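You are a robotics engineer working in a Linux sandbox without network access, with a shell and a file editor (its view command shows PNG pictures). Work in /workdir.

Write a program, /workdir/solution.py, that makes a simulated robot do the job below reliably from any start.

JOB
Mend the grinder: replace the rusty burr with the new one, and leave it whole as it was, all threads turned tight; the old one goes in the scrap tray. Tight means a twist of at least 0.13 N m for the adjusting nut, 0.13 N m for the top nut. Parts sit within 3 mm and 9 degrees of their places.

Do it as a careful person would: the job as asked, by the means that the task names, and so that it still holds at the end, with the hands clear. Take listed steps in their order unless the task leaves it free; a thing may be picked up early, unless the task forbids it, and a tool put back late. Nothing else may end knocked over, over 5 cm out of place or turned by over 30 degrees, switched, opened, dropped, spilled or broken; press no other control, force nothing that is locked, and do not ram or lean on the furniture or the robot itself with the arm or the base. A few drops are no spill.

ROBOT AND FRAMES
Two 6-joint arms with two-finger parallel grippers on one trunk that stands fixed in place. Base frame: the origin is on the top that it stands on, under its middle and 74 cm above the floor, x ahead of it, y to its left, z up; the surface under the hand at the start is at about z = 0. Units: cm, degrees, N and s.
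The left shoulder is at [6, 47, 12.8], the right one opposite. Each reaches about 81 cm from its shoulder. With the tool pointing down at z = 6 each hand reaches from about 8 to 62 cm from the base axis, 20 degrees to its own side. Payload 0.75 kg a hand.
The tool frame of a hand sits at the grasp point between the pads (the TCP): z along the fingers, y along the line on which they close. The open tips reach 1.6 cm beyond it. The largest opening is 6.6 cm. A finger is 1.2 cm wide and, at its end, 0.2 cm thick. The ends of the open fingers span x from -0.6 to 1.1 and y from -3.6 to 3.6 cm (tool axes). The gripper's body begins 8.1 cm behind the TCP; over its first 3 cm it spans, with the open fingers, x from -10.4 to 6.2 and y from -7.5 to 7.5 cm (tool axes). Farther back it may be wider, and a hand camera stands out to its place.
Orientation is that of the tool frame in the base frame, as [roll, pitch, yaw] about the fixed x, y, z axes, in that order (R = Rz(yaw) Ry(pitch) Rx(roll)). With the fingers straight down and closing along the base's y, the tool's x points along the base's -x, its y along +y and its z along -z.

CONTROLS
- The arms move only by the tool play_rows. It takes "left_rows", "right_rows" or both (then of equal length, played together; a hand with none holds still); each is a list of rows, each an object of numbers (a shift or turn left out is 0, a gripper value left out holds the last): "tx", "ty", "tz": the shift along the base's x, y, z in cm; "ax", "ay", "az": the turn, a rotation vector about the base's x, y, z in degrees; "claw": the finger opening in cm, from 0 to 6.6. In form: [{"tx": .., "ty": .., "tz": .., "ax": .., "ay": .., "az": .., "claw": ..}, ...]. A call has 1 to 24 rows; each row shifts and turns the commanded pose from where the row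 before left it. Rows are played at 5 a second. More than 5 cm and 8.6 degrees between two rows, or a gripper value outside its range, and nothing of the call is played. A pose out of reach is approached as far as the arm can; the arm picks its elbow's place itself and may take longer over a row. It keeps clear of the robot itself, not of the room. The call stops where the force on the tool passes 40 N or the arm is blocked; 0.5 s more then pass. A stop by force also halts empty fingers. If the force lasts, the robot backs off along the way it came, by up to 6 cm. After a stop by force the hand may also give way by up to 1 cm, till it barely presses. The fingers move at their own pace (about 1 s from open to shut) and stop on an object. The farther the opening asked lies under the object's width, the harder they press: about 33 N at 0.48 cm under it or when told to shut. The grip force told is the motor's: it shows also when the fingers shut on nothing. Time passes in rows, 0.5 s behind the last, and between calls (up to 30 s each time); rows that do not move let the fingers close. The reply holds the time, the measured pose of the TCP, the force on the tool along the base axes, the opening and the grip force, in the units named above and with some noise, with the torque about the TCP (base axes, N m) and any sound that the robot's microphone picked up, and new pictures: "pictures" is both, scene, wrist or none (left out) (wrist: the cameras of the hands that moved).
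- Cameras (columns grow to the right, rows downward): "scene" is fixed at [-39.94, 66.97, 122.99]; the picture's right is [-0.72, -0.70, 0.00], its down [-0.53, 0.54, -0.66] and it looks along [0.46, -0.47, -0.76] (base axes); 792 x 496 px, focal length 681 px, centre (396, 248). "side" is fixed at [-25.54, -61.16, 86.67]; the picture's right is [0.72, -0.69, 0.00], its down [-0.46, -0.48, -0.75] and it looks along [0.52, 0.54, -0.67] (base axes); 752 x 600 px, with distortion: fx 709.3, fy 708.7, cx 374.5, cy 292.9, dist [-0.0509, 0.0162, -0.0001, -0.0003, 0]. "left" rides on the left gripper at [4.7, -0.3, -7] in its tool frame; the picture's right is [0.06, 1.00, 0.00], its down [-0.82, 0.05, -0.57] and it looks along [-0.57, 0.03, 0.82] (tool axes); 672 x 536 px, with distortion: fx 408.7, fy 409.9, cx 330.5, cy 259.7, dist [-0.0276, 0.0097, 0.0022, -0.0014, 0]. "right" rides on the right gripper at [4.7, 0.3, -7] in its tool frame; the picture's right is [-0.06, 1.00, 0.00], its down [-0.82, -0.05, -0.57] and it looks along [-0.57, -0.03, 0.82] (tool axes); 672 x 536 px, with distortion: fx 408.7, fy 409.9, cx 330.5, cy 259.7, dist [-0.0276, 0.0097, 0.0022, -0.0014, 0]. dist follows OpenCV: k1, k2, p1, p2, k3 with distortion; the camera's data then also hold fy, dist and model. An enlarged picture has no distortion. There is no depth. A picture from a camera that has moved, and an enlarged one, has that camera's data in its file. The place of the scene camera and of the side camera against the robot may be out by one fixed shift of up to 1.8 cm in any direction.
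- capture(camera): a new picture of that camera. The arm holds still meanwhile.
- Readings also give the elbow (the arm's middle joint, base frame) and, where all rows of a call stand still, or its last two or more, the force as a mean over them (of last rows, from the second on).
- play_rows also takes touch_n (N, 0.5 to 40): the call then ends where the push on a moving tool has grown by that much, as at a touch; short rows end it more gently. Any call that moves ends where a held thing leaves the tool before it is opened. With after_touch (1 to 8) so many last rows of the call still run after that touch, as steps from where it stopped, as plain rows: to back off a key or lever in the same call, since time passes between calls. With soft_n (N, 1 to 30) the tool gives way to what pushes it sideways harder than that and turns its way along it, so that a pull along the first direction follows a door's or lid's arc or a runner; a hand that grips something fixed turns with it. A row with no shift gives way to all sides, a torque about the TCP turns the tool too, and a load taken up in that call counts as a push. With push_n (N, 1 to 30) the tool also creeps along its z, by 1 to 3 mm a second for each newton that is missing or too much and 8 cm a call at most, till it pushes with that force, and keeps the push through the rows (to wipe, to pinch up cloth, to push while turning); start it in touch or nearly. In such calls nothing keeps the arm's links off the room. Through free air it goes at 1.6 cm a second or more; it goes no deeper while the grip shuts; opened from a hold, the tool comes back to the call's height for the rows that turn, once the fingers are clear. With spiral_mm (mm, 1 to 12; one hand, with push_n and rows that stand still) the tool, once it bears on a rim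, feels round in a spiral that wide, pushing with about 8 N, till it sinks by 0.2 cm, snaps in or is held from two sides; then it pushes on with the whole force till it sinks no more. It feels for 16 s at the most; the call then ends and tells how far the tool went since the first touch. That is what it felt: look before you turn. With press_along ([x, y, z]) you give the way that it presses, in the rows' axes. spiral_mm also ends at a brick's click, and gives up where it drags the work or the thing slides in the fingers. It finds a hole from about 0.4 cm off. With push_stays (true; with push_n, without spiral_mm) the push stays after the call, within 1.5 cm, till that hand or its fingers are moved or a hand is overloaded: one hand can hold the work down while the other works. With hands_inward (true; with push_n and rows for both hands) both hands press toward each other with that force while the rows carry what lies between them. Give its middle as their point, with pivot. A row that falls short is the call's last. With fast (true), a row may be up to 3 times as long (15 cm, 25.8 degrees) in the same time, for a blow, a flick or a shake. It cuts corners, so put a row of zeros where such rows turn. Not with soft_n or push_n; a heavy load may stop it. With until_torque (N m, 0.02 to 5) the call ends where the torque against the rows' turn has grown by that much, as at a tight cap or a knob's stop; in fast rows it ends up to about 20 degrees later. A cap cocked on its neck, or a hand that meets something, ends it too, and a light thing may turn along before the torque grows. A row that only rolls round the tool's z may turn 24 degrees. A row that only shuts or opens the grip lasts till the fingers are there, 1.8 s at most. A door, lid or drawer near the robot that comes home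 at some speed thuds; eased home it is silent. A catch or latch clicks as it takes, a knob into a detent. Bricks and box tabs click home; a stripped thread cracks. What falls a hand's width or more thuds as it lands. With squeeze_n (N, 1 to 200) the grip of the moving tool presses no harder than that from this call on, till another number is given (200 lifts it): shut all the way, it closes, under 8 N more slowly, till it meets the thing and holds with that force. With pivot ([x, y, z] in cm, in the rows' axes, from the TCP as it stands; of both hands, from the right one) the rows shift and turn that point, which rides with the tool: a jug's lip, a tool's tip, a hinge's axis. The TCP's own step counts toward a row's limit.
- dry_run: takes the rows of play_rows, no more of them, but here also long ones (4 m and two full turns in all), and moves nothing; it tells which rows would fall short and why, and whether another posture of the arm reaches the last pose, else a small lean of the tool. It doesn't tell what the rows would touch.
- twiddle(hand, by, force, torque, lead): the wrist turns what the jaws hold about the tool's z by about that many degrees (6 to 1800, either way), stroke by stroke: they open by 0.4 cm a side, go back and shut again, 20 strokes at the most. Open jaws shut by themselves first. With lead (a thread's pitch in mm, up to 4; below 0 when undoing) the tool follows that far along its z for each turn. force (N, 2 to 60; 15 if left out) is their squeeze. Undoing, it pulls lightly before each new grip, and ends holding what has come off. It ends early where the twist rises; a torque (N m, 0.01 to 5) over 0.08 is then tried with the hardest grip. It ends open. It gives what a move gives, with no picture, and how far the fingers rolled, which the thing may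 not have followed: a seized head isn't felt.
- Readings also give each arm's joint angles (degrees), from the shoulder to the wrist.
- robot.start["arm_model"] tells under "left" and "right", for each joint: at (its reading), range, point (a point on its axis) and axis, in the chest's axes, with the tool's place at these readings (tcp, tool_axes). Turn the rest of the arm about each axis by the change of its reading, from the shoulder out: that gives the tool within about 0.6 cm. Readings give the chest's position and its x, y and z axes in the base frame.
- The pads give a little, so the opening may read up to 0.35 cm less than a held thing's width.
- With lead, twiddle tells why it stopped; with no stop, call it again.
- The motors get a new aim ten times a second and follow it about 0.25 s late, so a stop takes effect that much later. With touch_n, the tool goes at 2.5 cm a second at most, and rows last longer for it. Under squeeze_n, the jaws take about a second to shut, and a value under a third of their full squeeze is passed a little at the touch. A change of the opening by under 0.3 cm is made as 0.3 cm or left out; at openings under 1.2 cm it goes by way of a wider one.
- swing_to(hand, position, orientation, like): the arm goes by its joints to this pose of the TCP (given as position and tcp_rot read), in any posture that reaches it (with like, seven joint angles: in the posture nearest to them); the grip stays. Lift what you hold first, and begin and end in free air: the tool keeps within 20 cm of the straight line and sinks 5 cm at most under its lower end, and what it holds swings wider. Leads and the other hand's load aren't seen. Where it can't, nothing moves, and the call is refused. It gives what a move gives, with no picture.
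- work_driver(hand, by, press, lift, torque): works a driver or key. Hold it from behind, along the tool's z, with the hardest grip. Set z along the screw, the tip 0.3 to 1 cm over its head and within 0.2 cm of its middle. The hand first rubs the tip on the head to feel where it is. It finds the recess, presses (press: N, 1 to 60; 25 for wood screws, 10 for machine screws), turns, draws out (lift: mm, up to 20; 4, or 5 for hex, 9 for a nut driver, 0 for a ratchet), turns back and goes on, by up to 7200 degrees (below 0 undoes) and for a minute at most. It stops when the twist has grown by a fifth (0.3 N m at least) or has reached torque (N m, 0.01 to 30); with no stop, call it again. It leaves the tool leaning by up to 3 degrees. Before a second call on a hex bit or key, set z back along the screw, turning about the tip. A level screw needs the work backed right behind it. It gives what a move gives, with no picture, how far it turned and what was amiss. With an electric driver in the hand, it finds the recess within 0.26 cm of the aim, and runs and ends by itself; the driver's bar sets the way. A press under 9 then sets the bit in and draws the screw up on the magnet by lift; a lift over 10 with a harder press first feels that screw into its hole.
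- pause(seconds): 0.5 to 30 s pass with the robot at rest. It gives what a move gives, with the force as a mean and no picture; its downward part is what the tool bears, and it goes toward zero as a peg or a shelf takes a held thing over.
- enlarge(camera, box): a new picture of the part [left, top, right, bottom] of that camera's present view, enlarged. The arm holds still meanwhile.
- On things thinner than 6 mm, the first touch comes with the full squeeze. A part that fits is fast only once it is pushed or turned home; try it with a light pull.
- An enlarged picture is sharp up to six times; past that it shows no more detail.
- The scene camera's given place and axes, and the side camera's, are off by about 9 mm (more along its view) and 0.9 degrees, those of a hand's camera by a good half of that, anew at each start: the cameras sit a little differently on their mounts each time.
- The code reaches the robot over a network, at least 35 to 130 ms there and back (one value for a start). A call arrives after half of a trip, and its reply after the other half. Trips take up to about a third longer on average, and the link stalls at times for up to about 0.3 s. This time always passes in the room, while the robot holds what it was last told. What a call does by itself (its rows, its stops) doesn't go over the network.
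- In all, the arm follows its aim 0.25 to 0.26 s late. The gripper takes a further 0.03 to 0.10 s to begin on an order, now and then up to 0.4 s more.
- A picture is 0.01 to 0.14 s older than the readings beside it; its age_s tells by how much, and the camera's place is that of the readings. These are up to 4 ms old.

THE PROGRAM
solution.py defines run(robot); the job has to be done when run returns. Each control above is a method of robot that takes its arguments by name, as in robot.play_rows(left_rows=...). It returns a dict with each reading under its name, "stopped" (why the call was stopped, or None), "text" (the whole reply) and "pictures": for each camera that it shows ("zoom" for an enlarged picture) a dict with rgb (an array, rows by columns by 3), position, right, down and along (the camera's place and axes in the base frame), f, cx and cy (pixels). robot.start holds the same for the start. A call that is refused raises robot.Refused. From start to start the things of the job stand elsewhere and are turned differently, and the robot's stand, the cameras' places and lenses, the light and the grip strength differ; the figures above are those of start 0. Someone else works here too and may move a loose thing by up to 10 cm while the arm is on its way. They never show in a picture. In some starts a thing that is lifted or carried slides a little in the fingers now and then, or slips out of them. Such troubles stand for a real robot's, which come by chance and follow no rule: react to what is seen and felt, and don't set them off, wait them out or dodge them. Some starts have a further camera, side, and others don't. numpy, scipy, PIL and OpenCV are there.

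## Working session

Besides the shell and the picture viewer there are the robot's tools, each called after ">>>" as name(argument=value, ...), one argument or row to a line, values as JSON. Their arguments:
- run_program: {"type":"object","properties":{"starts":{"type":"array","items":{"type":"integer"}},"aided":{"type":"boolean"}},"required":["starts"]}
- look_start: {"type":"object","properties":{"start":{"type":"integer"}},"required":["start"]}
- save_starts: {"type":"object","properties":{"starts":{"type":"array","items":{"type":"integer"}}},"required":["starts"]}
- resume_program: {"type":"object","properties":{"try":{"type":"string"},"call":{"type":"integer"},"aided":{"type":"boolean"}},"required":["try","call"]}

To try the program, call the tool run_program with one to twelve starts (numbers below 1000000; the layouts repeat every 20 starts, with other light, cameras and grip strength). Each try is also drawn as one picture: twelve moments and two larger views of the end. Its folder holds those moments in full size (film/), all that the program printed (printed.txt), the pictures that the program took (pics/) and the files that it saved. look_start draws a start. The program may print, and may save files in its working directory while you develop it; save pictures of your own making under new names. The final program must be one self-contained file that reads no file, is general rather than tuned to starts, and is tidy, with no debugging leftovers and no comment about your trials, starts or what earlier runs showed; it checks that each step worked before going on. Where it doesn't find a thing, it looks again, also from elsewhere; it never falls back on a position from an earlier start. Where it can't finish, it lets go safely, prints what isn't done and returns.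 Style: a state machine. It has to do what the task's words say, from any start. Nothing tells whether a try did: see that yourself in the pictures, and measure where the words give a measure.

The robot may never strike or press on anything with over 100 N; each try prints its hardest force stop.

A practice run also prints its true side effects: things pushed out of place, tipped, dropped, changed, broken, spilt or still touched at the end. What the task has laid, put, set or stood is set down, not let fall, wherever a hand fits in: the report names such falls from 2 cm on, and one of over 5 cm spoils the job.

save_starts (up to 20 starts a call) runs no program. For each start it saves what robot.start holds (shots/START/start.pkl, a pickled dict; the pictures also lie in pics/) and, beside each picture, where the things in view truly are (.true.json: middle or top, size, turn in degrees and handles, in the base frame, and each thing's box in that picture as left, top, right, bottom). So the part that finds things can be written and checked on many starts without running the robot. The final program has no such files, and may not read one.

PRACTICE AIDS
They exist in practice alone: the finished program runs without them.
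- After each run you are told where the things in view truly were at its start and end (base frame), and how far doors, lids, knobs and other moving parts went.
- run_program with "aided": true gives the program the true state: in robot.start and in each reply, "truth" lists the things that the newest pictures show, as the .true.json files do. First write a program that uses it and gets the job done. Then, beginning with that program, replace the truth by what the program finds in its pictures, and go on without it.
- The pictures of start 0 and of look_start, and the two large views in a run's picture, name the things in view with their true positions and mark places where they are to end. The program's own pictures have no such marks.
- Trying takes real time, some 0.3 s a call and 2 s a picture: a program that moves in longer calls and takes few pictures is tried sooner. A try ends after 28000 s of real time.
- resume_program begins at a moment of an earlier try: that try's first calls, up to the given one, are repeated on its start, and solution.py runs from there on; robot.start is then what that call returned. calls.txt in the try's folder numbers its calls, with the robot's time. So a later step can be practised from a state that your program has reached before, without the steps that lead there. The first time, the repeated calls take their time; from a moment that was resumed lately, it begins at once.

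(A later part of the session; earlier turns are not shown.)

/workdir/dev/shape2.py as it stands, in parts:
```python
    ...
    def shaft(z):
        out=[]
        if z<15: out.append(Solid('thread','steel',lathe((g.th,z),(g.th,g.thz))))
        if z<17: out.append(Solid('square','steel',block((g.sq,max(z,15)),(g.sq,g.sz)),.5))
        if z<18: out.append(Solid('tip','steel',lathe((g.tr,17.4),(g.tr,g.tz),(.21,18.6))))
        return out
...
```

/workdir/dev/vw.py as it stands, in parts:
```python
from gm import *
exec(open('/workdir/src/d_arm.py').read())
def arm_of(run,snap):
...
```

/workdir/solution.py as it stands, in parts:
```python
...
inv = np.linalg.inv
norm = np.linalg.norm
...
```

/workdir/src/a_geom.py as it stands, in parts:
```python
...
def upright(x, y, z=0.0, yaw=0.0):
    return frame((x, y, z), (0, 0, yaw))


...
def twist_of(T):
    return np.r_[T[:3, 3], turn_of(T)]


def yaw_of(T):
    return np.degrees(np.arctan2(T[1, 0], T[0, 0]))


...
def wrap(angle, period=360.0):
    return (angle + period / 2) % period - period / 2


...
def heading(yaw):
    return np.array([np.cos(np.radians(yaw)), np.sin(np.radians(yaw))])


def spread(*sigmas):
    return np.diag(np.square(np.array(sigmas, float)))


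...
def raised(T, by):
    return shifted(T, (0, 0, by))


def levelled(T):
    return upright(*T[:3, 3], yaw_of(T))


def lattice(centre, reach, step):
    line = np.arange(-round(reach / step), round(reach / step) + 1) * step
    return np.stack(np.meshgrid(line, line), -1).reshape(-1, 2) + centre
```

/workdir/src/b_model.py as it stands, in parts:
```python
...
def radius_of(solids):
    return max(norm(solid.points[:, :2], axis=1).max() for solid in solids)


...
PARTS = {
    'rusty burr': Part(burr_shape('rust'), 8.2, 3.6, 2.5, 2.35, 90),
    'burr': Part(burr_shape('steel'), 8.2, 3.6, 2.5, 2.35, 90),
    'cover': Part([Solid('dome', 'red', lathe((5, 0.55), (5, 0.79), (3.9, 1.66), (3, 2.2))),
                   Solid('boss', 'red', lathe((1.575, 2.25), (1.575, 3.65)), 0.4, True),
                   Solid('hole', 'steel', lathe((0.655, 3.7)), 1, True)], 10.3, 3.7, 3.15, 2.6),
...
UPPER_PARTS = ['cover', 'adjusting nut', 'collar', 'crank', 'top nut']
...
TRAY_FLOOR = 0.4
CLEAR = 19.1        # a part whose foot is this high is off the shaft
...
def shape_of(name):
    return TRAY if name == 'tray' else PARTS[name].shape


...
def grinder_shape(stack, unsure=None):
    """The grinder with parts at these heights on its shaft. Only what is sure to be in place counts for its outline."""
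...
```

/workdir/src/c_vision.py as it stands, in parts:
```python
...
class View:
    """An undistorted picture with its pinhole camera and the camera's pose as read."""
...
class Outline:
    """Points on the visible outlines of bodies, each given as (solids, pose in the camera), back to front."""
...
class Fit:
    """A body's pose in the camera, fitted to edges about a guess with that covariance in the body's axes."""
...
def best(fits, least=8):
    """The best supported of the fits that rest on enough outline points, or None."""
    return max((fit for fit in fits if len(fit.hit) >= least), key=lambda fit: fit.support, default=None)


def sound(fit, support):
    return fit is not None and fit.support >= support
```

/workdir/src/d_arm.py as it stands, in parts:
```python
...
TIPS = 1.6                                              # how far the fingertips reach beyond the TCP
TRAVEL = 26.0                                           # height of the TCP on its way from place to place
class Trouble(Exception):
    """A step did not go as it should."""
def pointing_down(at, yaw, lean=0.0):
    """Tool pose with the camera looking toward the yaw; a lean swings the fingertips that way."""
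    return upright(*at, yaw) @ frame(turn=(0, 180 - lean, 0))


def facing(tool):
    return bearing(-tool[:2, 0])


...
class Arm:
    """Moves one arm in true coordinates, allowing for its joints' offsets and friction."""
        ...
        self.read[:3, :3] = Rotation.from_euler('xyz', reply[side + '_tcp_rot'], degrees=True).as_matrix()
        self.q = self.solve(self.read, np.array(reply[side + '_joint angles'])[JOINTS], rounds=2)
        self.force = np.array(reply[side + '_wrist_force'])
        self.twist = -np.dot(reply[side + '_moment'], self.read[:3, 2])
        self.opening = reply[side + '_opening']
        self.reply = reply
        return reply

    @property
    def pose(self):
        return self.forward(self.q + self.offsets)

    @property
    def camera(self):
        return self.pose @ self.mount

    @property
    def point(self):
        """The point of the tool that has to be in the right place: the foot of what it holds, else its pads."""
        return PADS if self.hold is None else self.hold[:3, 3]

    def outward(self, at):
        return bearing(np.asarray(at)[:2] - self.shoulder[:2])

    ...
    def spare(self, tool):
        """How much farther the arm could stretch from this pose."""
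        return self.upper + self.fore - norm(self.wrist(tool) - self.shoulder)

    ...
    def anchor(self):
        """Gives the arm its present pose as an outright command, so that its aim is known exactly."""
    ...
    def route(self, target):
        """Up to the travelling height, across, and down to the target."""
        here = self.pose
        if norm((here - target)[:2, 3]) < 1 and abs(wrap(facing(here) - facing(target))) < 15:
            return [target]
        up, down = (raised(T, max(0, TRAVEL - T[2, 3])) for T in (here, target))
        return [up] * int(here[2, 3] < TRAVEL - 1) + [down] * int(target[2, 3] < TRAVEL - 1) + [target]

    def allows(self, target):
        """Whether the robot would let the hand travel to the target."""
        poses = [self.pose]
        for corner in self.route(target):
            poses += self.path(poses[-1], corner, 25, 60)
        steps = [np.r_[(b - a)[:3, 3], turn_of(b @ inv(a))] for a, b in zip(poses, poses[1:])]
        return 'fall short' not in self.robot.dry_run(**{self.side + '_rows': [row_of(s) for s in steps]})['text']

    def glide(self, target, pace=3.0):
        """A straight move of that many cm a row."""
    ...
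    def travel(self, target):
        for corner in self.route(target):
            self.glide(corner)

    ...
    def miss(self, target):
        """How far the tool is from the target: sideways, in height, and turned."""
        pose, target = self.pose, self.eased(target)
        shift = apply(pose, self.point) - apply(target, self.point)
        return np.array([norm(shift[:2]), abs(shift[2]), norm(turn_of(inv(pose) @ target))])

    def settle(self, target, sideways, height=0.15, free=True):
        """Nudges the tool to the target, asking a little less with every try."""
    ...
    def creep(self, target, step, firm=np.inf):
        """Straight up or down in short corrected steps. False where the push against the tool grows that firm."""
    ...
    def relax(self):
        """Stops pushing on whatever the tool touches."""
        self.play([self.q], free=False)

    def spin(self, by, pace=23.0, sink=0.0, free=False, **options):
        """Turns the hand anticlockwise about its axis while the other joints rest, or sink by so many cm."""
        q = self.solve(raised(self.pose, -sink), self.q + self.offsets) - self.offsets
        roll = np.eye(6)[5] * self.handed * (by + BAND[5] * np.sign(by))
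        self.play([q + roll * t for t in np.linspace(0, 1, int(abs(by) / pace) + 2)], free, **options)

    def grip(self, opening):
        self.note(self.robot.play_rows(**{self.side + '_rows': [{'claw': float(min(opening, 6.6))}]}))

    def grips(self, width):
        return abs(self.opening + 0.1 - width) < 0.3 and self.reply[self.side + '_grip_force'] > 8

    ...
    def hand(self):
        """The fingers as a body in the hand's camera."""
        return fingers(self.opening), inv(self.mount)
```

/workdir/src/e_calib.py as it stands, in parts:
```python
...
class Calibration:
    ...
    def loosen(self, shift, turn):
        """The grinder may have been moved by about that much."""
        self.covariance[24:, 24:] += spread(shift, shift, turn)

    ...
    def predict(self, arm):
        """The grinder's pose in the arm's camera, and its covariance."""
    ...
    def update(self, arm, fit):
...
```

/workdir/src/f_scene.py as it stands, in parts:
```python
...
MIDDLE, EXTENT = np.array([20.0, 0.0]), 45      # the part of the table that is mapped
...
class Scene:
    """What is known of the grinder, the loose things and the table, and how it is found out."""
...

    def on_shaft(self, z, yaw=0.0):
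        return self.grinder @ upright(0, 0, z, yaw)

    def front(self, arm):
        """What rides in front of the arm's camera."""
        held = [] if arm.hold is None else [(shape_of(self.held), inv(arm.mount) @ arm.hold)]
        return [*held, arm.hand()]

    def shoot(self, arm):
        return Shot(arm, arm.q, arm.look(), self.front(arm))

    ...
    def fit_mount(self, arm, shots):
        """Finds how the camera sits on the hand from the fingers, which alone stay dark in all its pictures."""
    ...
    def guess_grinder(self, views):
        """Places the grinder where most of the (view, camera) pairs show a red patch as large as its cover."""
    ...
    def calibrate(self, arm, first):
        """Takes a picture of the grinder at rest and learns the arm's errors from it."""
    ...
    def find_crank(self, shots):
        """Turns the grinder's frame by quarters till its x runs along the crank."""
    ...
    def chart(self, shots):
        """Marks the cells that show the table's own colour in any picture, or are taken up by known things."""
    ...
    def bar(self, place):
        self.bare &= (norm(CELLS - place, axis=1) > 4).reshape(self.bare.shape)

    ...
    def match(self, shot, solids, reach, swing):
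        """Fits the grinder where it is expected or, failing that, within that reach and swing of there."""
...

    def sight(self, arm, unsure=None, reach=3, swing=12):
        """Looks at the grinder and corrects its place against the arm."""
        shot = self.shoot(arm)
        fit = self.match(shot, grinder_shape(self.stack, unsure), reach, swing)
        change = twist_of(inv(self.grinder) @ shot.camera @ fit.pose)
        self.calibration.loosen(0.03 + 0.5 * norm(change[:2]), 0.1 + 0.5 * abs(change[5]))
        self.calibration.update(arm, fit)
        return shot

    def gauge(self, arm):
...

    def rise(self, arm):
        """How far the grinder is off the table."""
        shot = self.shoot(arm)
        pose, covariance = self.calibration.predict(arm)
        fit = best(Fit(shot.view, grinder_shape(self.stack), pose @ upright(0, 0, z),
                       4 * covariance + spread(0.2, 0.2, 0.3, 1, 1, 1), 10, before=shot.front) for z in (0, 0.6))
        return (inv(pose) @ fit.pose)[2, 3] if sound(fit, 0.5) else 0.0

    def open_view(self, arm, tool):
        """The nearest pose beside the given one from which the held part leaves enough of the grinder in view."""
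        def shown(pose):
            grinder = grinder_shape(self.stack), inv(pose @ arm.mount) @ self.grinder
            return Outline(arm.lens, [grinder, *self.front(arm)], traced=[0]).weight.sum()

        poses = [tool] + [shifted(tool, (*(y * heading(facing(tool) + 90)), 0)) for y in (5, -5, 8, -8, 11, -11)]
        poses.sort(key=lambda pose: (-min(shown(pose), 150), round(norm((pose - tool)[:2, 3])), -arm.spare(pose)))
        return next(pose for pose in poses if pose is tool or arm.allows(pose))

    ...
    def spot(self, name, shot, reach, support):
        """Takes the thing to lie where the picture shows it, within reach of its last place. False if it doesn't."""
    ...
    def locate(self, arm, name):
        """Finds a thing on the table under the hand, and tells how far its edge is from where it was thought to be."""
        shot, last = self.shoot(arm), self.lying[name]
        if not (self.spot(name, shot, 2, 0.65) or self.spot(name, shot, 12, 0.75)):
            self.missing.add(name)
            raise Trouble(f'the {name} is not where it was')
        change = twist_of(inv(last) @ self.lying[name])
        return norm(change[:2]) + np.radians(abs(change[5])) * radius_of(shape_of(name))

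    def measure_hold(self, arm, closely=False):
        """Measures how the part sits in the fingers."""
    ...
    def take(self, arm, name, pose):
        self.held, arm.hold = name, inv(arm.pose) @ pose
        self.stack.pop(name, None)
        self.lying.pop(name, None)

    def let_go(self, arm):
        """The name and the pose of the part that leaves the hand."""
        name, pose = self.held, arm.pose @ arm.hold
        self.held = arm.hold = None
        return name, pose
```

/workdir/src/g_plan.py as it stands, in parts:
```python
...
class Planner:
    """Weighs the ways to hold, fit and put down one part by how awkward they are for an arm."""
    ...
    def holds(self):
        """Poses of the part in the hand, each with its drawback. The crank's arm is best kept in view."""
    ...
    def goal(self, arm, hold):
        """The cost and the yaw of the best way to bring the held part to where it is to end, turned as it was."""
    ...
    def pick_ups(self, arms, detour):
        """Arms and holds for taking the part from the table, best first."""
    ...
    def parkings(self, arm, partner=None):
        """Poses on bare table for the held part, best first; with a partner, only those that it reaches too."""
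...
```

View /workdir/v/a.jpg

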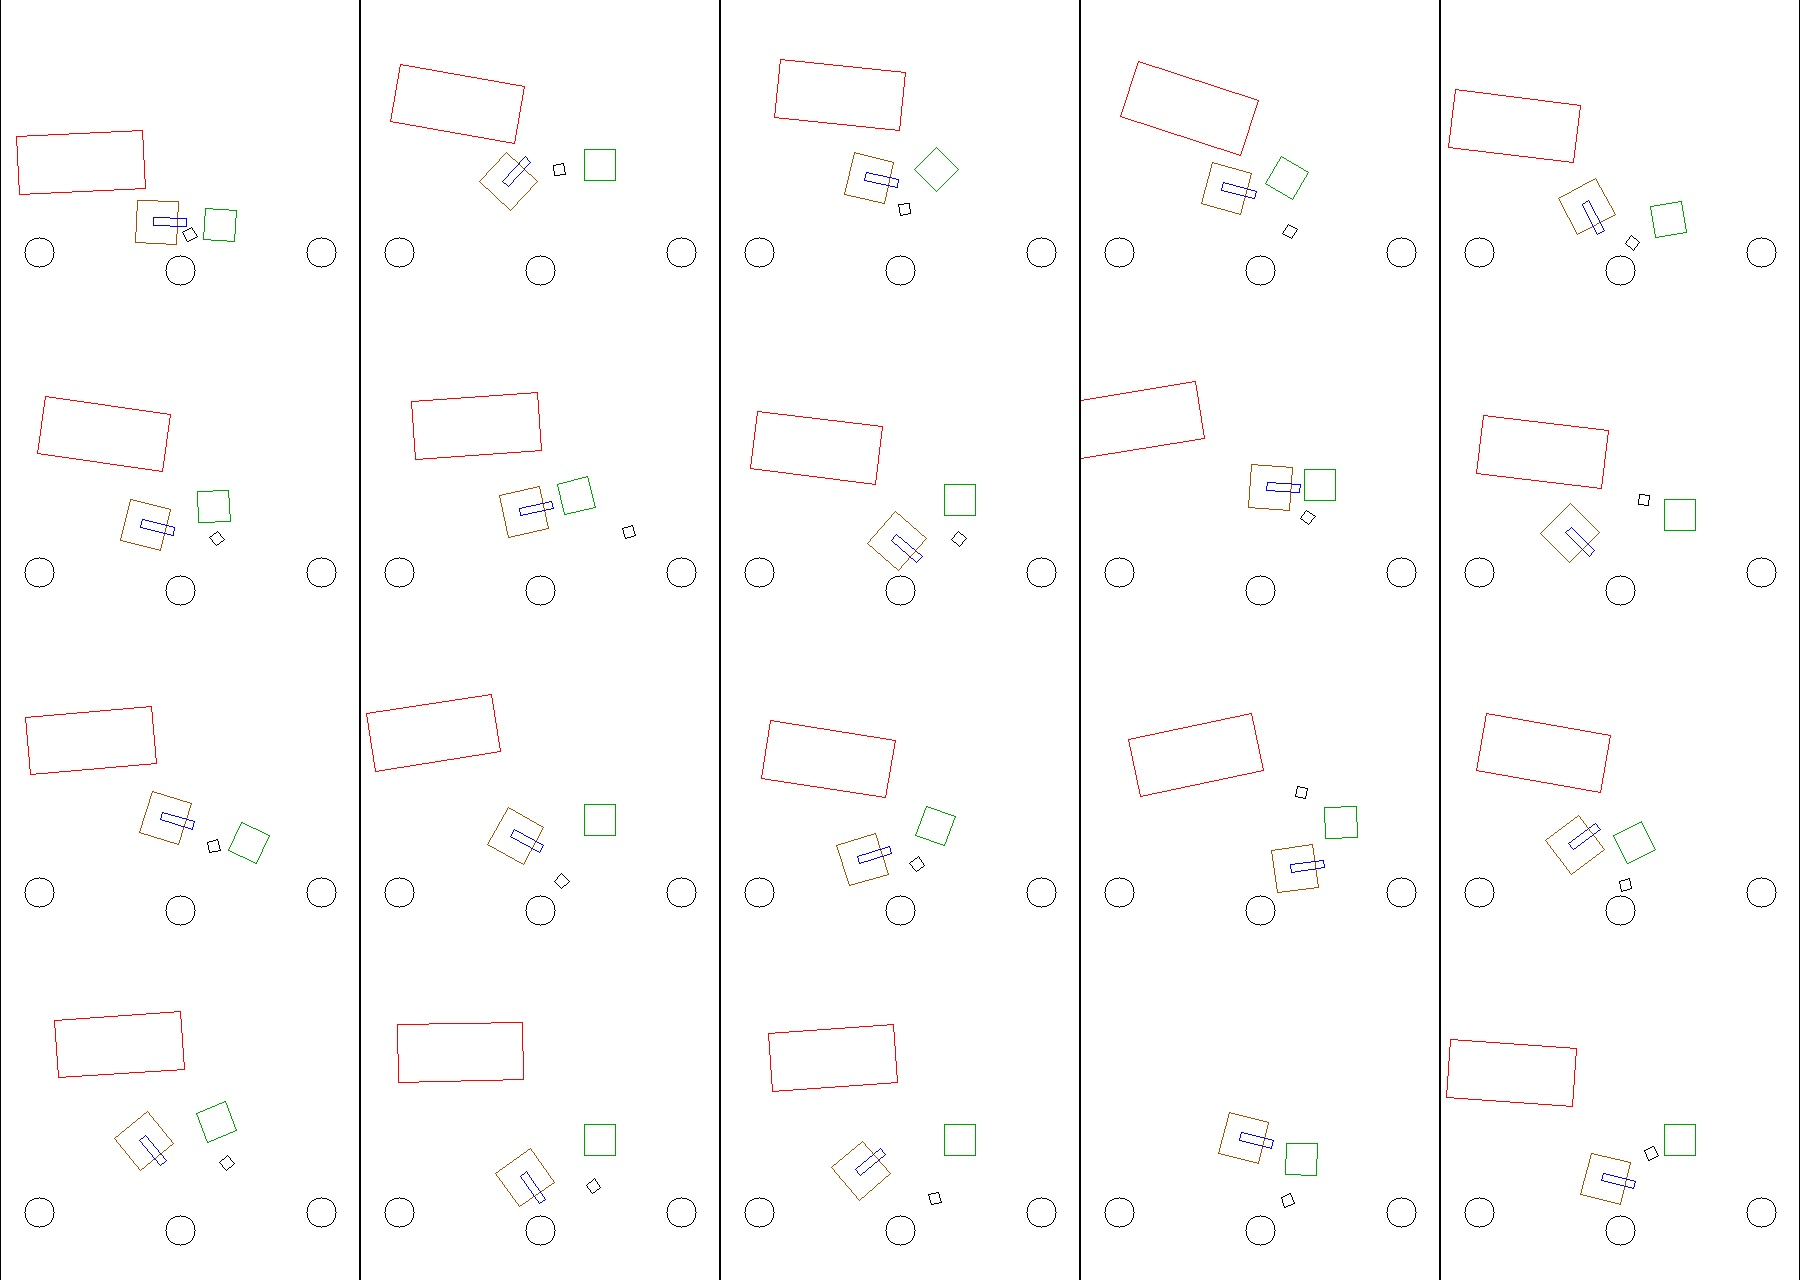

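```bash
cd /workdir && grep -h "^do\|^press" runs/020_start3/printed.txt | cut -c1-70 | head -24; python - <<'E'
import re
def sub(f,a,b):
    s=open(f).read(); assert s.count(a)==1,(f,a,s.count(a)); open(f,'w').write(s.replace(a,b))
f='src/d_arm.py'
sub(f,'''        up, down = (raised(T, max(0, TRAVEL - T[2, 3])) for T in (here, target))
        return [up] * int(here[2, 3] < TRAVEL - 1) + [down] * int(target[2, 3] < TRAVEL - 1) + [target]''',
'''        height = max(TRAVEL, target[2, 3])
        return [raised(T, height - T[2, 3]) for T in (here, target) if T[2, 3] < height - 1] + [target]''')
sub(f,'''    def outward(self, at):''','''    @property
    def roll(self):
        """How far the wrist is rolled anticlockwise from the middle of its range."""
        return self.handed * self.q[5]

    def outward(self, at):''')
f='src/f_scene.py'
sub(f,'''    def on_shaft(self, z, yaw=0.0):''','''    @property
    def scrapped(self):
        """Whether the rusty burr lies in the tray."""
        burr, tray = self.lying.get('rusty burr'), self.lying['tray']
        return burr is not None and 'rusty burr' not in self.missing and np.abs((inv(tray) @ burr)[:2, 3]).max() < 4.5

    def on_shaft(self, z, yaw=0.0):''')
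sub(f,'''    def sight(self, arm, unsure=None, reach=3, swing=12):
        """Looks at the grinder and corrects its place against the arm."""
        shot = self.shoot(arm)
        fit = self.match(shot, grinder_shape(self.stack, unsure), reach, swing)
        change = twist_of(inv(self.grinder) @ shot.camera @ fit.pose)
        self.calibration.loosen(0.03 + 0.5 * norm(change[:2]), 0.1 + 0.5 * abs(change[5]))
        self.calibration.update(arm, fit)
        return shot
''','''    def shown(self, arm, tool, unsure=None):
        """How much of the grinder's outline the camera would show with the tool at that pose."""
        grinder = grinder_shape(self.stack, unsure), inv(tool @ arm.mount) @ self.grinder
        return Outline(arm.lens, [grinder, *self.front(arm)], traced=[0]).weight.sum()

    def sight(self, arm, unsure=None, afresh=False):
        """Looks at the grinder and, if enough of it is in view, corrects its place against the arm."""
        shot = self.shoot(arm)
        if self.shown(arm, arm.pose, unsure) > 80:
            fit = self.match(shot, grinder_shape(self.stack, unsure), *((12, 36) if afresh else (3, 12)))
            change = twist_of(inv(self.grinder) @ shot.camera @ fit.pose)
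            self.calibration.loosen(0.03 + 0.5 * norm(change[:2]), 0.1 + 0.5 * abs(change[5]))
            self.calibration.update(arm, fit)
        return shot
''')
sub(f,'''    def rise(self, arm):
        """How far the grinder is off the table."""
        shot = self.shoot(arm)
        pose, covariance = self.calibration.predict(arm)
        fit = best(Fit(shot.view, grinder_shape(self.stack), pose @ upright(0, 0, z),
                       4 * covariance + spread(0.2, 0.2, 0.3, 1, 1, 1), 10, before=shot.front) for z in (0, 0.6))
        return (inv(pose) @ fit.pose)[2, 3] if sound(fit, 0.5) else 0.0
''','''    def rise(self, arm, most):
        """How far the grinder has come off the table with a hand that has risen by the most."""
        shot = self.shoot(arm)
        pose, covariance = self.calibration.predict(arm)
        covariance = 4 * covariance + spread(0.2, 0.2, 0.3, 1, 1, 1)
        fit = best((Fit(shot.view, grinder_shape(self.stack), pose @ upright(0, 0, z), covariance, 10,
                        before=shot.front) for z in (0, most / 2, most)), least=80)
        return (inv(pose) @ fit.pose)[2, 3] if sound(fit, 0.6) else 0.0
''')
sub(f,'''        def shown(pose):
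            grinder = grinder_shape(self.stack), inv(pose @ arm.mount) @ self.grinder
            return Outline(arm.lens, [grinder, *self.front(arm)], traced=[0]).weight.sum()

''','')
sub(f,'''        poses.sort(key=lambda pose: (-min(shown(pose), 150), round(norm((pose - tool)[:2, 3])), -arm.spare(pose)))''',
'''        poses.sort(key=lambda T: (-min(self.shown(arm, T), 150), round(norm((T - tool)[:2, 3])), -arm.spare(T)))''')
sub(f,'''        """Finds a thing on the table under the hand, and tells how far its edge is from where it was thought to be."""''',
'''        """Finds a thing on the table under the hand. False if it lies so differently that plans have to change."""''')
sub(f,'''        return norm(change[:2]) + np.radians(abs(change[5])) * radius_of(shape_of(name))''','''        return norm(change[:2]) < 1.5 and abs(change[5]) < 10''')
E
cat > src/h_job.py <<'E'
# ---------------------------------------------------------------- the job

STROKE = 160.0          # how far the hand rolls to either side when it turns a nut
TIGHT = 0.25            # N m with which a nut is done up
OVER_GRINDER = 20.6     # fingertips at this height are clear of the whole grinder
OVER_TABLE = 5.5        # and at this height of all that lies on the table
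MOST_STEPS, MOST_TROUBLES = 300, 20

# Where a part is tried, one after the other, against the place at which the shaft is seen: x, y and yaw.
TRIES = [(0, 0, 0), (0, 0, 0), *[(*(0.07 * heading(a)), 0) for a in (0, 180, 60, 240, 120, 300)], (0, 0, 4), (0, 0, -4),
         *[(*(0.14 * heading(a)), 0) for a in (30, 210, 90, 270, 150, 330)]]


class Job:
    """A state machine: every state does one step, checks it and returns the next state."""

    def __init__(self, robot):
        self.robot = robot
        self.arms = [Arm(robot, side) for side in ('left', 'right')]
        self.arm = self.arms[0]
        self.scene = Scene(self.arms)
        self.nuts = {name: 'tight' for name, part in PARTS.items() if part.pitch}   # or 'running', or 'free'
        self.parked = set()
        self.troubles = 0

    def run(self):
        state = self.survey
        for _ in range(MOST_STEPS):
            try:
                state = state()
            except (Trouble, self.robot.Refused) as trouble:
                print(f'Trouble: {trouble}.')
                self.troubles += 1
                state = self.recover
            if state is None:
                return
            if self.troubles > MOST_TROUBLES:
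                break
        self.give_up()

    @property
    def due(self):
        """The part that is to be brought to its place next, once the rusty burr is out."""
        if 'rusty burr' in self.scene.stack:
            return None
        return ['burr', *UPPER_PARTS, None][len(self.scene.stack)] if self.scene.scrapped else 'rusty burr'

    # ---- states: finding out and deciding

    def survey(self):
        """Finds the grinder, the tray, the new burr and the bare table, and learns the arms' errors."""
        scene = self.scene = Scene(self.arms)
        x, y, turn = ((13, 24, 0), (20, 21, 25), (11, 30, 12))[self.troubles % 3]
        shots = []
        for arm in self.arms:
            self.arm, side = arm, np.sign(arm.shoulder[1])
            for yaw in (-130, -60, 10):
                arm.travel(pointing_down((x, y * side, 30), (yaw + turn) * side))
                shots.append(scene.shoot(arm))
            scene.fit_mount(arm, shots[-3:])
        fixed = [View(picture) for name, picture in self.robot.start['pictures'].items() if name in ('scene', 'side')]
        scene.guess_grinder([(shot.view, shot.camera) for shot in shots] + [(view, view.read) for view in fixed])
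        worker, close = self.nearest(scene.grinder), []
        for arm in sorted(self.arms, key=lambda arm: arm is worker):
            self.use(arm)
            for _ in self.look_round(scene.grinder, TRAVEL):
                close.append(scene.calibrate(arm, first=not close))
        if not close:
            raise Trouble('no hand can get a look at the grinder')
        scene.find_crank(close)
        for name in ('tray', 'burr'):
            any(scene.spot(name, shot, EXTENT - 9, 0.88) for shot in close + shots)
        scene.chart(close + shots)
        return self.choose

    def choose(self):
        scene, top = self.scene, self.scene.top
        if scene.missing:
            return self.search
        if scene.held:
            return self.carry
        if 'rusty burr' in scene.stack or top and scene.stack[top] > PARTS[top].seat + PARTS[top].thread + 0.3:
            return self.lift_off if self.nuts.get(top, 'free') == 'free' else self.unscrew
        if self.nuts.get(top, 'tight') != 'tight':
            return self.screw_on
        return self.pick_up if self.due else self.inspect

    def carry(self):
        """Decides whether the held part goes to its place or on the table."""
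        name = self.scene.held
        arm = self.use(next(arm for arm in self.arms if arm.hold is not None))
        if name != self.due:
            return self.park
        limit = np.inf if name in self.parked or arm is self.finisher(name) else DETOUR
        if Planner(self.scene, name).goal(arm, arm.hold)[0] >= limit:
            return self.park
        return self.scrap if name == 'rusty burr' else self.fit_on

    def search(self):
        """Looks for a missing thing, first where it was last and then all over the table."""
        scene = self.scene
        name = max(scene.missing)
        last = scene.lying[name][:2, 3]
        for place in [last, *sorted(lattice(MIDDLE, 18, 18), key=lambda place: norm(place - last))]:
            arm = self.use(self.nearest(upright(*place)))
            for _ in self.look_round(upright(*place), TRAVEL + 5):
                if scene.spot(name, scene.shoot(arm), EXTENT - 9, 0.85):
                    return self.choose
        self.troubles += MOST_TROUBLES // 2
        raise Trouble(f'the {name} is nowhere to be seen')

    def inspect(self):
        """Makes sure that the rusty burr is still in the tray."""
        scene = self.scene
        arm = self.use(self.nearest(scene.lying['tray']))
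        next(self.look_round(scene.lying['tray'], TRAVEL), None)
        for name in ('tray', 'rusty burr'):
            scene.locate(arm, name)
        return self.finish if scene.scrapped else self.choose

    # ---- states: at the grinder

    def unscrew(self):
        """Undoes the nut on top, till two strokes have begun at the very end of its thread."""
        name, part = self.scene.top, PARTS[self.scene.top]
        arm, rise, last_strokes = self.reach_round_nut(), part.pitch * STROKE / 180, 0
        self.nuts[name] = 'running'
        for _ in range(int(part.thread / rise) + 4):
            self.regrip(-STROKE)
            left = part.seat + part.thread - self.scene.stack[name]
            arm.spin(2 * STROKE, sink=-np.clip(left, 0, rise))
            last_strokes += left < 0.12
            if last_strokes == 2:
                break
        self.open(name)
        arm.spin(-arm.roll)
        self.nuts[name] = 'free'
        return self.choose

    def lift_off(self):
        """Draws the top part off the shaft, watching that the grinder stays on the table."""
        scene, name = self.scene, self.scene.top
        arm = self.use(self.nearest(scene.grinder))
        self.reach_round(Planner(scene, name).lift_off(arm))
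        self.close(name)
        start, way = arm.pose, CLEAR + 0.5 - scene.stack[name]
        scene.take(arm, name, scene.on_shaft(scene.stack[name]))
        for rise in np.linspace(0.8, way, int(way / 3) + 2):
            if not arm.creep(raised(start, rise), 0.5, 15) or scene.rise(arm, rise) > 0.4:
                arm.creep(start, 0.4, 5)
                self.leave_on_shaft('running')
                raise Trouble(f'the {name} does not come off')
        scene.measure_hold(arm)
        return self.choose

    def fit_on(self):
        """Slides the held part down the shaft, trying a little to the side where it catches."""
        scene, arm, name = self.scene, self.arm, self.scene.held
        rest = PARTS[name].seat + PARTS[name].thread
        yaw = Planner(scene, name).goal(arm, arm.hold)[1]

        def tool(z, x=0, y=0, turn=0):
            return scene.on_shaft(z, yaw) @ upright(x, y, 0, turn) @ inv(arm.hold)

        arm.travel(scene.open_view(arm, tool(CLEAR + 2)))
        scene.sight(arm, afresh=True)
        scene.measure_hold(arm)
        arm.travel(tool(CLEAR + 0.5))
        arm.settle(tool(CLEAR), 0.15)
        height = CLEAR
        for offset in TRIES:
            scene.sight(arm)
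            scene.measure_hold(arm, closely=True)
            arm.settle(tool(height, *offset), 0.05, 0.2, free=height == CLEAR)
            arm.creep(tool(rest - 0.6, *offset), 0.3, 5)
            arm.relax()
            scene.sight(arm)
            scene.measure_hold(arm)
            height = (arm.pose @ arm.hold)[2, 3]
            if height < rest + 0.25:
                self.leave_on_shaft('free')
                self.gauge()
                return self.choose
            height = min(height + 0.5, CLEAR)
            arm.creep(tool(height, *offset), 0.6)
        raise Trouble(f'the {name} does not go down the shaft')

    def screw_on(self):
        """Runs the nut on top down in whole strokes, and the last of the way in short steps till it is tight."""
        name, part = self.scene.top, PARTS[self.scene.top]
        arm, idle = self.reach_round_nut(), []
        for _ in range(5):
            arm.spin(-8)
            idle.append(arm.twist)
        for stroke in range(int(part.thread / part.pitch) + 8):
            self.regrip(STROKE)
            self.nuts[name], gap = 'running', self.scene.stack[name] - part.seat
            if stroke == 3 and gap > part.thread - part.pitch:
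                break
            if gap > 1.3 * part.pitch + 0.1:
                arm.spin(-2 * STROKE, sink=0.3, until_torque=TIGHT)
            elif self.tighten(np.median(idle)):
                self.open(name)
                self.gauge()
                if self.scene.stack[name] > part.seat + 0.2:
                    break
                self.nuts[name] = 'tight'
                return self.choose
        print(f'The {name} does not run down its thread, and is put on anew.')
        self.troubles += 1
        self.open(name)
        return self.refit_nut

    def refit_nut(self):
        self.unscrew()
        return self.lift_off

    # ---- states: on the table

    def park(self):
        """Puts the held part down on bare table, within reach of the arm that is to carry it on."""
        scene, arm, name = self.scene, self.arm, self.scene.held
        poses = Planner(scene, name).parkings(arm, self.finisher(name) if name == self.due else None)
        pose = next((pose for pose in poses[:15] if arm.allows(pose @ inv(arm.hold))), None)
        if pose is None:
            raise Trouble(f'there is no room for the {name}')
        self.set_down(pose)
        self.parked.add(name)
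        return self.choose

    def scrap(self):
        """Stands the rusty burr in the middle of the tray."""
        scene, arm = self.scene, self.arm
        yaw = Planner(scene, scene.held).goal(arm, arm.hold)[1]
        arm.travel(upright(*scene.lying['tray'][:2, 3], 12, yaw) @ inv(arm.hold))
        if scene.locate(arm, 'tray'):
            self.set_down(upright(*scene.lying['tray'][:2, 3], TRAY_FLOOR, yaw))
        return self.choose

    def pick_up(self):
        """Takes the part that is due from the table."""
        scene, name, part = self.scene, self.due, PARTS[self.due]
        planner = Planner(scene, name)
        options = planner.pick_ups(self.arms, np.inf) * (name in self.parked) or planner.pick_ups(self.arms, DETOUR)

        def tool(tips=part.tips):
            return raised(scene.lying[name], tips - part.tips) @ inv(hold)

        for arm, hold in options[:60]:
            if self.use(arm).allows(tool()):
                break
        else:
            scene.missing.add(name)
            raise Trouble(f'no hand can get at the {name}')
        arm.grip(part.width + SPARE_OPENING)
        arm.travel(tool(OVER_TABLE))
        if not scene.locate(arm, name):
            return self.pick_up
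        arm.settle(tool(max(part.height, 2) + 0.8), 0.15, 0.3)
        if not (arm.creep(tool(part.tips + 0.4), 0.6, 6) and scene.locate(arm, name)):
            raise Trouble(f'the fingers do not get round the {name}')
        arm.settle(tool(), 0.08, 0.08)
        self.close(name)
        scene.take(arm, name, scene.lying[name])
        arm.glide(raised(arm.pose, 3), 1)
        scene.measure_hold(arm)
        return self.choose

    # ---- states: after trouble, and at the end

    def recover(self):
        """Gets the hand free and finds out what it still holds."""
        scene, arm = self.scene, self.arm
        arm.anchor()
        if scene.held and not arm.grips(PARTS[scene.held].width):
            name, pose = scene.let_go(arm)
            scene.lying[name] = upright(*pose[:2, 3], 0, yaw_of(pose))
            scene.missing.add(name)
        if not scene.held:
            arm.grip(max(arm.opening + SPARE_OPENING, 4.2))
        if arm.pose[2, 3] < TRAVEL - 2:
            arm.creep(raised(arm.pose, TRAVEL - 2 - arm.pose[2, 3]), 1)
        return self.survey if scene.bare is None else self.take_stock

    def take_stock(self):
        """Finds the grinder again and what is on top of its shaft."""
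        scene = self.scene
        arm = self.use(min(self.arms, key=lambda arm: (arm.hold is not None, arm is not self.nearest(scene.grinder))))
        next(self.look_round(scene.grinder, TRAVEL, first=self.troubles), None)
        scene.sight(arm, unsure=scene.top, afresh=True)
        for name in scene.missing - {'tray'}:
            if norm((scene.lying[name] - scene.grinder)[:2, 3]) < 3:
                scene.stack[name] = PARTS[name].seat
                if scene.gauge(arm):
                    scene.missing.remove(name)
                    del scene.lying[name]
                    return self.choose
                del scene.stack[name]
        return self.choose

    def finish(self):
        for arm in self.arms:
            self.retire(arm)
        print('The grinder is whole with its new burr, both nuts are tight, and the rusty burr is in the tray.')

    def give_up(self):
        """Sets down what is held, takes the hands away and tells what is left to do."""
        scene = self.scene
        steps = [self.recover, *[lambda: scene.held and self.carry() and self.park()] * 3]
        for step in steps + [lambda arm=arm: self.retire(arm) for arm in self.arms]:
            with suppress(Trouble, self.robot.Refused):
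                step()
        undone = [f'the {name} is not on the grinder' for name in ['burr', *UPPER_PARTS] if name not in scene.stack]
        undone += [f'the {name} is not tight' for name, state in self.nuts.items() if state != 'tight']
        undone += ['the rusty burr is not seen in the tray'] * (not scene.scrapped)
        print('Not done: ' + '; '.join(undone) + '.')

    # ---- moves that the states share

    def nearest(self, pose):
        return min(self.arms, key=lambda arm: norm(pose[:2, 3] - arm.shoulder[:2]))

    def finisher(self, name):
        """The arm that is nearest to where the part is to end."""
        return self.nearest(self.scene.lying['tray'] if name == 'rusty burr' else self.scene.grinder)

    def retire(self, arm):
        self.arm = arm
        rest = pointing_down((25, 42 * np.sign(arm.shoulder[1]), TRAVEL + 6), 0)
        if norm((arm.pose - rest)[:3, 3]) > 4:
            arm.travel(rest)

    def use(self, arm):
        """Takes the other arm out of this one's way."""
        self.retire(next(other for other in self.arms if other is not arm))
        self.arm = arm
        return arm

    def look_round(self, pose, height, first=0):
        """Takes the hand to one vantage point after another from which its camera shows that place."""
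        arm, place = self.arm, pose[:2, 3]
        outward, beyond = arm.outward(place), max(0, norm(place - arm.shoulder[:2]) - 55)
        for roll, back, over in np.roll([(0, 8, 3), (-70, 5, 0), (70, 5, 0)], -first, 0):
            yaw = outward + roll / (1 + beyond / 5)
            vantage = pointing_down((*(place - back * heading(yaw) - beyond * heading(outward)), height + over), yaw)
            if arm.allows(vantage):
                arm.travel(vantage)
                yield vantage

    def gauge(self):
        """Measures the height of the top part, which has to be on the shaft."""
        scene, name = self.scene, self.scene.top
        if not scene.gauge(self.arm):
            del scene.stack[name]
            scene.lying[name] = scene.grinder
            scene.missing.add(name)
            raise Trouble(f'the {name} is not to be seen on the shaft')

    def reach_round(self, hold):
        """Brings the open fingers round the top part, so that they would hold it like that."""
        scene, arm, name = self.scene, self.arm, self.scene.top

        def tool(tips=0.0):
            return scene.on_shaft(max(scene.stack[name], tips - PARTS[name].tips)) @ inv(hold)

        arm.grip(PARTS[name].width + SPARE_OPENING)
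        if np.any(arm.miss(tool()) > (0.5, 0.5, 60)):
            arm.travel(tool(OVER_GRINDER + 0.6))
            scene.sight(arm, unsure=None if name == 'cover' else name, afresh=True)
            arm.travel(tool(OVER_GRINDER))
            arm.settle(tool(OVER_GRINDER), 0.15, 0.3)
            if not arm.creep(raised(tool(), 0.3), 0.8, 8):
                raise Trouble(f'the fingers do not get round the {name}')
        else:
            arm.spin(wrap(facing(tool()) - facing(arm.pose)))
        self.gauge()
        arm.settle(tool(), 0.07, 0.1)

    def on_axis(self, yaw):
        """The tool pose for turning the nut on top."""
        scene = self.scene
        return pointing_down(scene.on_shaft(scene.stack[scene.top] + PARTS[scene.top].tips + TIPS)[:3, 3], yaw)

    def reach_round_nut(self):
        scene = self.scene
        arm = self.use(self.nearest(scene.grinder))
        self.reach_round(inv(self.on_axis(arm.outward(scene.grinder[:2, 3]))) @ scene.on_shaft(scene.stack[scene.top]))
        return arm

    def regrip(self, roll):
        """Lets go of the nut, rolls the wrist to that side and grips the nut again, right on the wrist's axis."""
        arm, name = self.arm, self.scene.top
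        self.open(name)
        arm.spin(roll - arm.roll)
        self.gauge()
        arm.settle(self.on_axis(facing(arm.pose)), 0.07)
        self.close(name)

    def tighten(self, idle):
        """One stroke in short steps. True once the twist, less that of the empty hand, shows the nut to be tight."""
        arm, twists = self.arm, [0.1]
        while arm.roll > -STROKE:
            arm.spin(-4 if twists[-1] > 0.09 else -12)
            twists.append(arm.twist - idle)
            if min(twists[-2:]) > TIGHT - 0.04 and twists[-1] > TIGHT or min(twists[-6:]) > TIGHT - 0.06:
                return True
        return False

    def close(self, name):
        self.arm.grip(0)
        if not self.arm.grips(PARTS[name].width):
            raise Trouble(f'the fingers have not closed on the {name}')

    def open(self, name):
        if self.arm.opening < PARTS[name].width + 0.5:
            self.arm.relax()
            self.arm.grip(PARTS[name].width + SPARE_OPENING)

    def leave_on_shaft(self, thread):
        """Lets go of the held part on the shaft; a nut is then in that state."""
        name, pose = self.scene.let_go(self.arm)
        self.scene.stack[name] = pose[2, 3]
        if name in self.nuts:
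            self.nuts[name] = thread
        self.open(name)

    def set_down(self, pose):
        """Lowers the held part till it is felt to stand, lets go, and sees where it is."""
        scene, arm, name = self.scene, self.arm, self.scene.held
        arm.travel(raised(pose, OVER_TABLE - 1) @ inv(arm.hold))
        scene.measure_hold(arm)
        arm.settle(raised(pose, 1.8) @ inv(arm.hold), 0.25, 0.3)
        arm.creep(raised(pose, -1.2) @ inv(arm.hold), 0.3, 5)
        if (arm.pose @ arm.hold - pose)[2, 3] > 0.9:
            scene.bar(pose[:2, 3])
            raise Trouble(f'something is in the way of the {name}')
        scene.lying[name] = levelled(scene.let_go(arm)[1])
        self.open(name)
        arm.creep(raised(arm.pose, max(PARTS[name].height - PARTS[name].tips + 1, 2.5)), 1.2)
        scene.locate(arm, name)


def run(robot):
    Job(robot).run()
E
```

```text
press q6 94.7 e6 0.17 Mz -0.01 Fz 4.7 nut -6.0 17.4 gr -105.0 [27.2, 1
do q6 40.4 e6 -0.53 Mz 0.0 Fz 1.2 nut -60.0 17.4 gr -105.0 [27.2, 11.2
do q6 37.1 e6 -0.24 Mz 0.04 Fz 0.9 nut -63.0 17.4 gr -105.0 [27.2, 11.
do q6 34.1 e6 -0.24 Mz 0.04 Fz -0.5 nut -66.0 17.4 gr -105.0 [27.2, 11
do q6 31.0 e6 -0.11 Mz 0.01 Fz 0.5 nut -69.0 17.4 gr -105.0 [27.2, 11.
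do q6 27.9 e6 -0.09 Mz 0.03 Fz 0.7 nut -72.0 17.4 gr -105.0 [27.2, 11.
do q6 24.9 e6 -0.06 Mz 0.04 Fz 0.7 nut -75.0 17.4 gr -105.0 [27.2, 11.
do q6 21.9 e6 -0.09 Mz 0.07 Fz -0.1 nut -78.0 17.4 gr -105.0 [27.2, 11
do q6 18.9 e6 -0.07 Mz 0.07 Fz -0.2 nut -81.0 17.4 gr -105.0 [27.2, 11
do q6 16.3 e6 -0.46 Mz 0.06 Fz 2.7 nut -84.0 17.4 gr -105.0 [27.2, 11.
do q6 13.3 e6 -0.49 Mz 0.12 Fz 2.1 nut -87.0 17.4 gr -105.0 [27.2, 11.
do q6 10.5 e6 -0.69 Mz 0.11 Fz 3.0 nut -90.0 17.4 gr -105.0 [27.2, 11.
do q6 7.2 e6 -0.31 Mz 0.07 Fz 1.9 nut -93.0 17.4 gr -105.0 [27.2, 11.2
do q6 4.8 e6 -1.01 Mz 0.16 Fz 2.3 nut -95.0 17.4 gr -105.0 [27.2, 11.2
do q6 1.7 e6 -0.88 Mz 0.15 Fz 1.6 nut -99.0 17.4 gr -105.0 [27.2, 11.2
do q6 -1.1 e6 -1.08 Mz 0.19 Fz 1.7 nut -101.0 17.4 gr -105.0 [27.2, 11
do q6 -3.8 e6 -1.33 Mz 0.22 Fz 1.9 nut -104.0 17.4 gr -105.0 [27.2, 11
do q6 -6.2 e6 -1.97 Mz 0.27 Fz 4.2 nut -106.0 17.4 gr -105.0 [27.2, 11
do q6 -9.4 e6 -1.75 Mz 0.31 Fz 4.5 nut -109.0 17.4 gr -105.0 [27.2, 11
do q6 -12.2 e6 -2.00 Mz 0.33 Fz 3.8 nut -111.0 17.4 gr -105.0 [27.2, 1
do q6 -14.9 e6 -2.29 Mz 0.35 Fz 4.7 nut -112.0 17.4 gr -105.0 [27.2, 1
do q6 -17.4 e6 -2.78 Mz 0.37 Fz 5.5 nut -114.0 17.4 gr -105.0 [27.2, 1
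do q6 -20.6 e6 -2.51 Mz 0.38 Fz 3.2 nut -115.0 17.4 gr -105.0 [27.2, 1
do q6 -23.9 e6 -2.29 Mz 0.4 Fz 2.8 nut -116.0 17.4 gr -105.0 [27.3, 11
```

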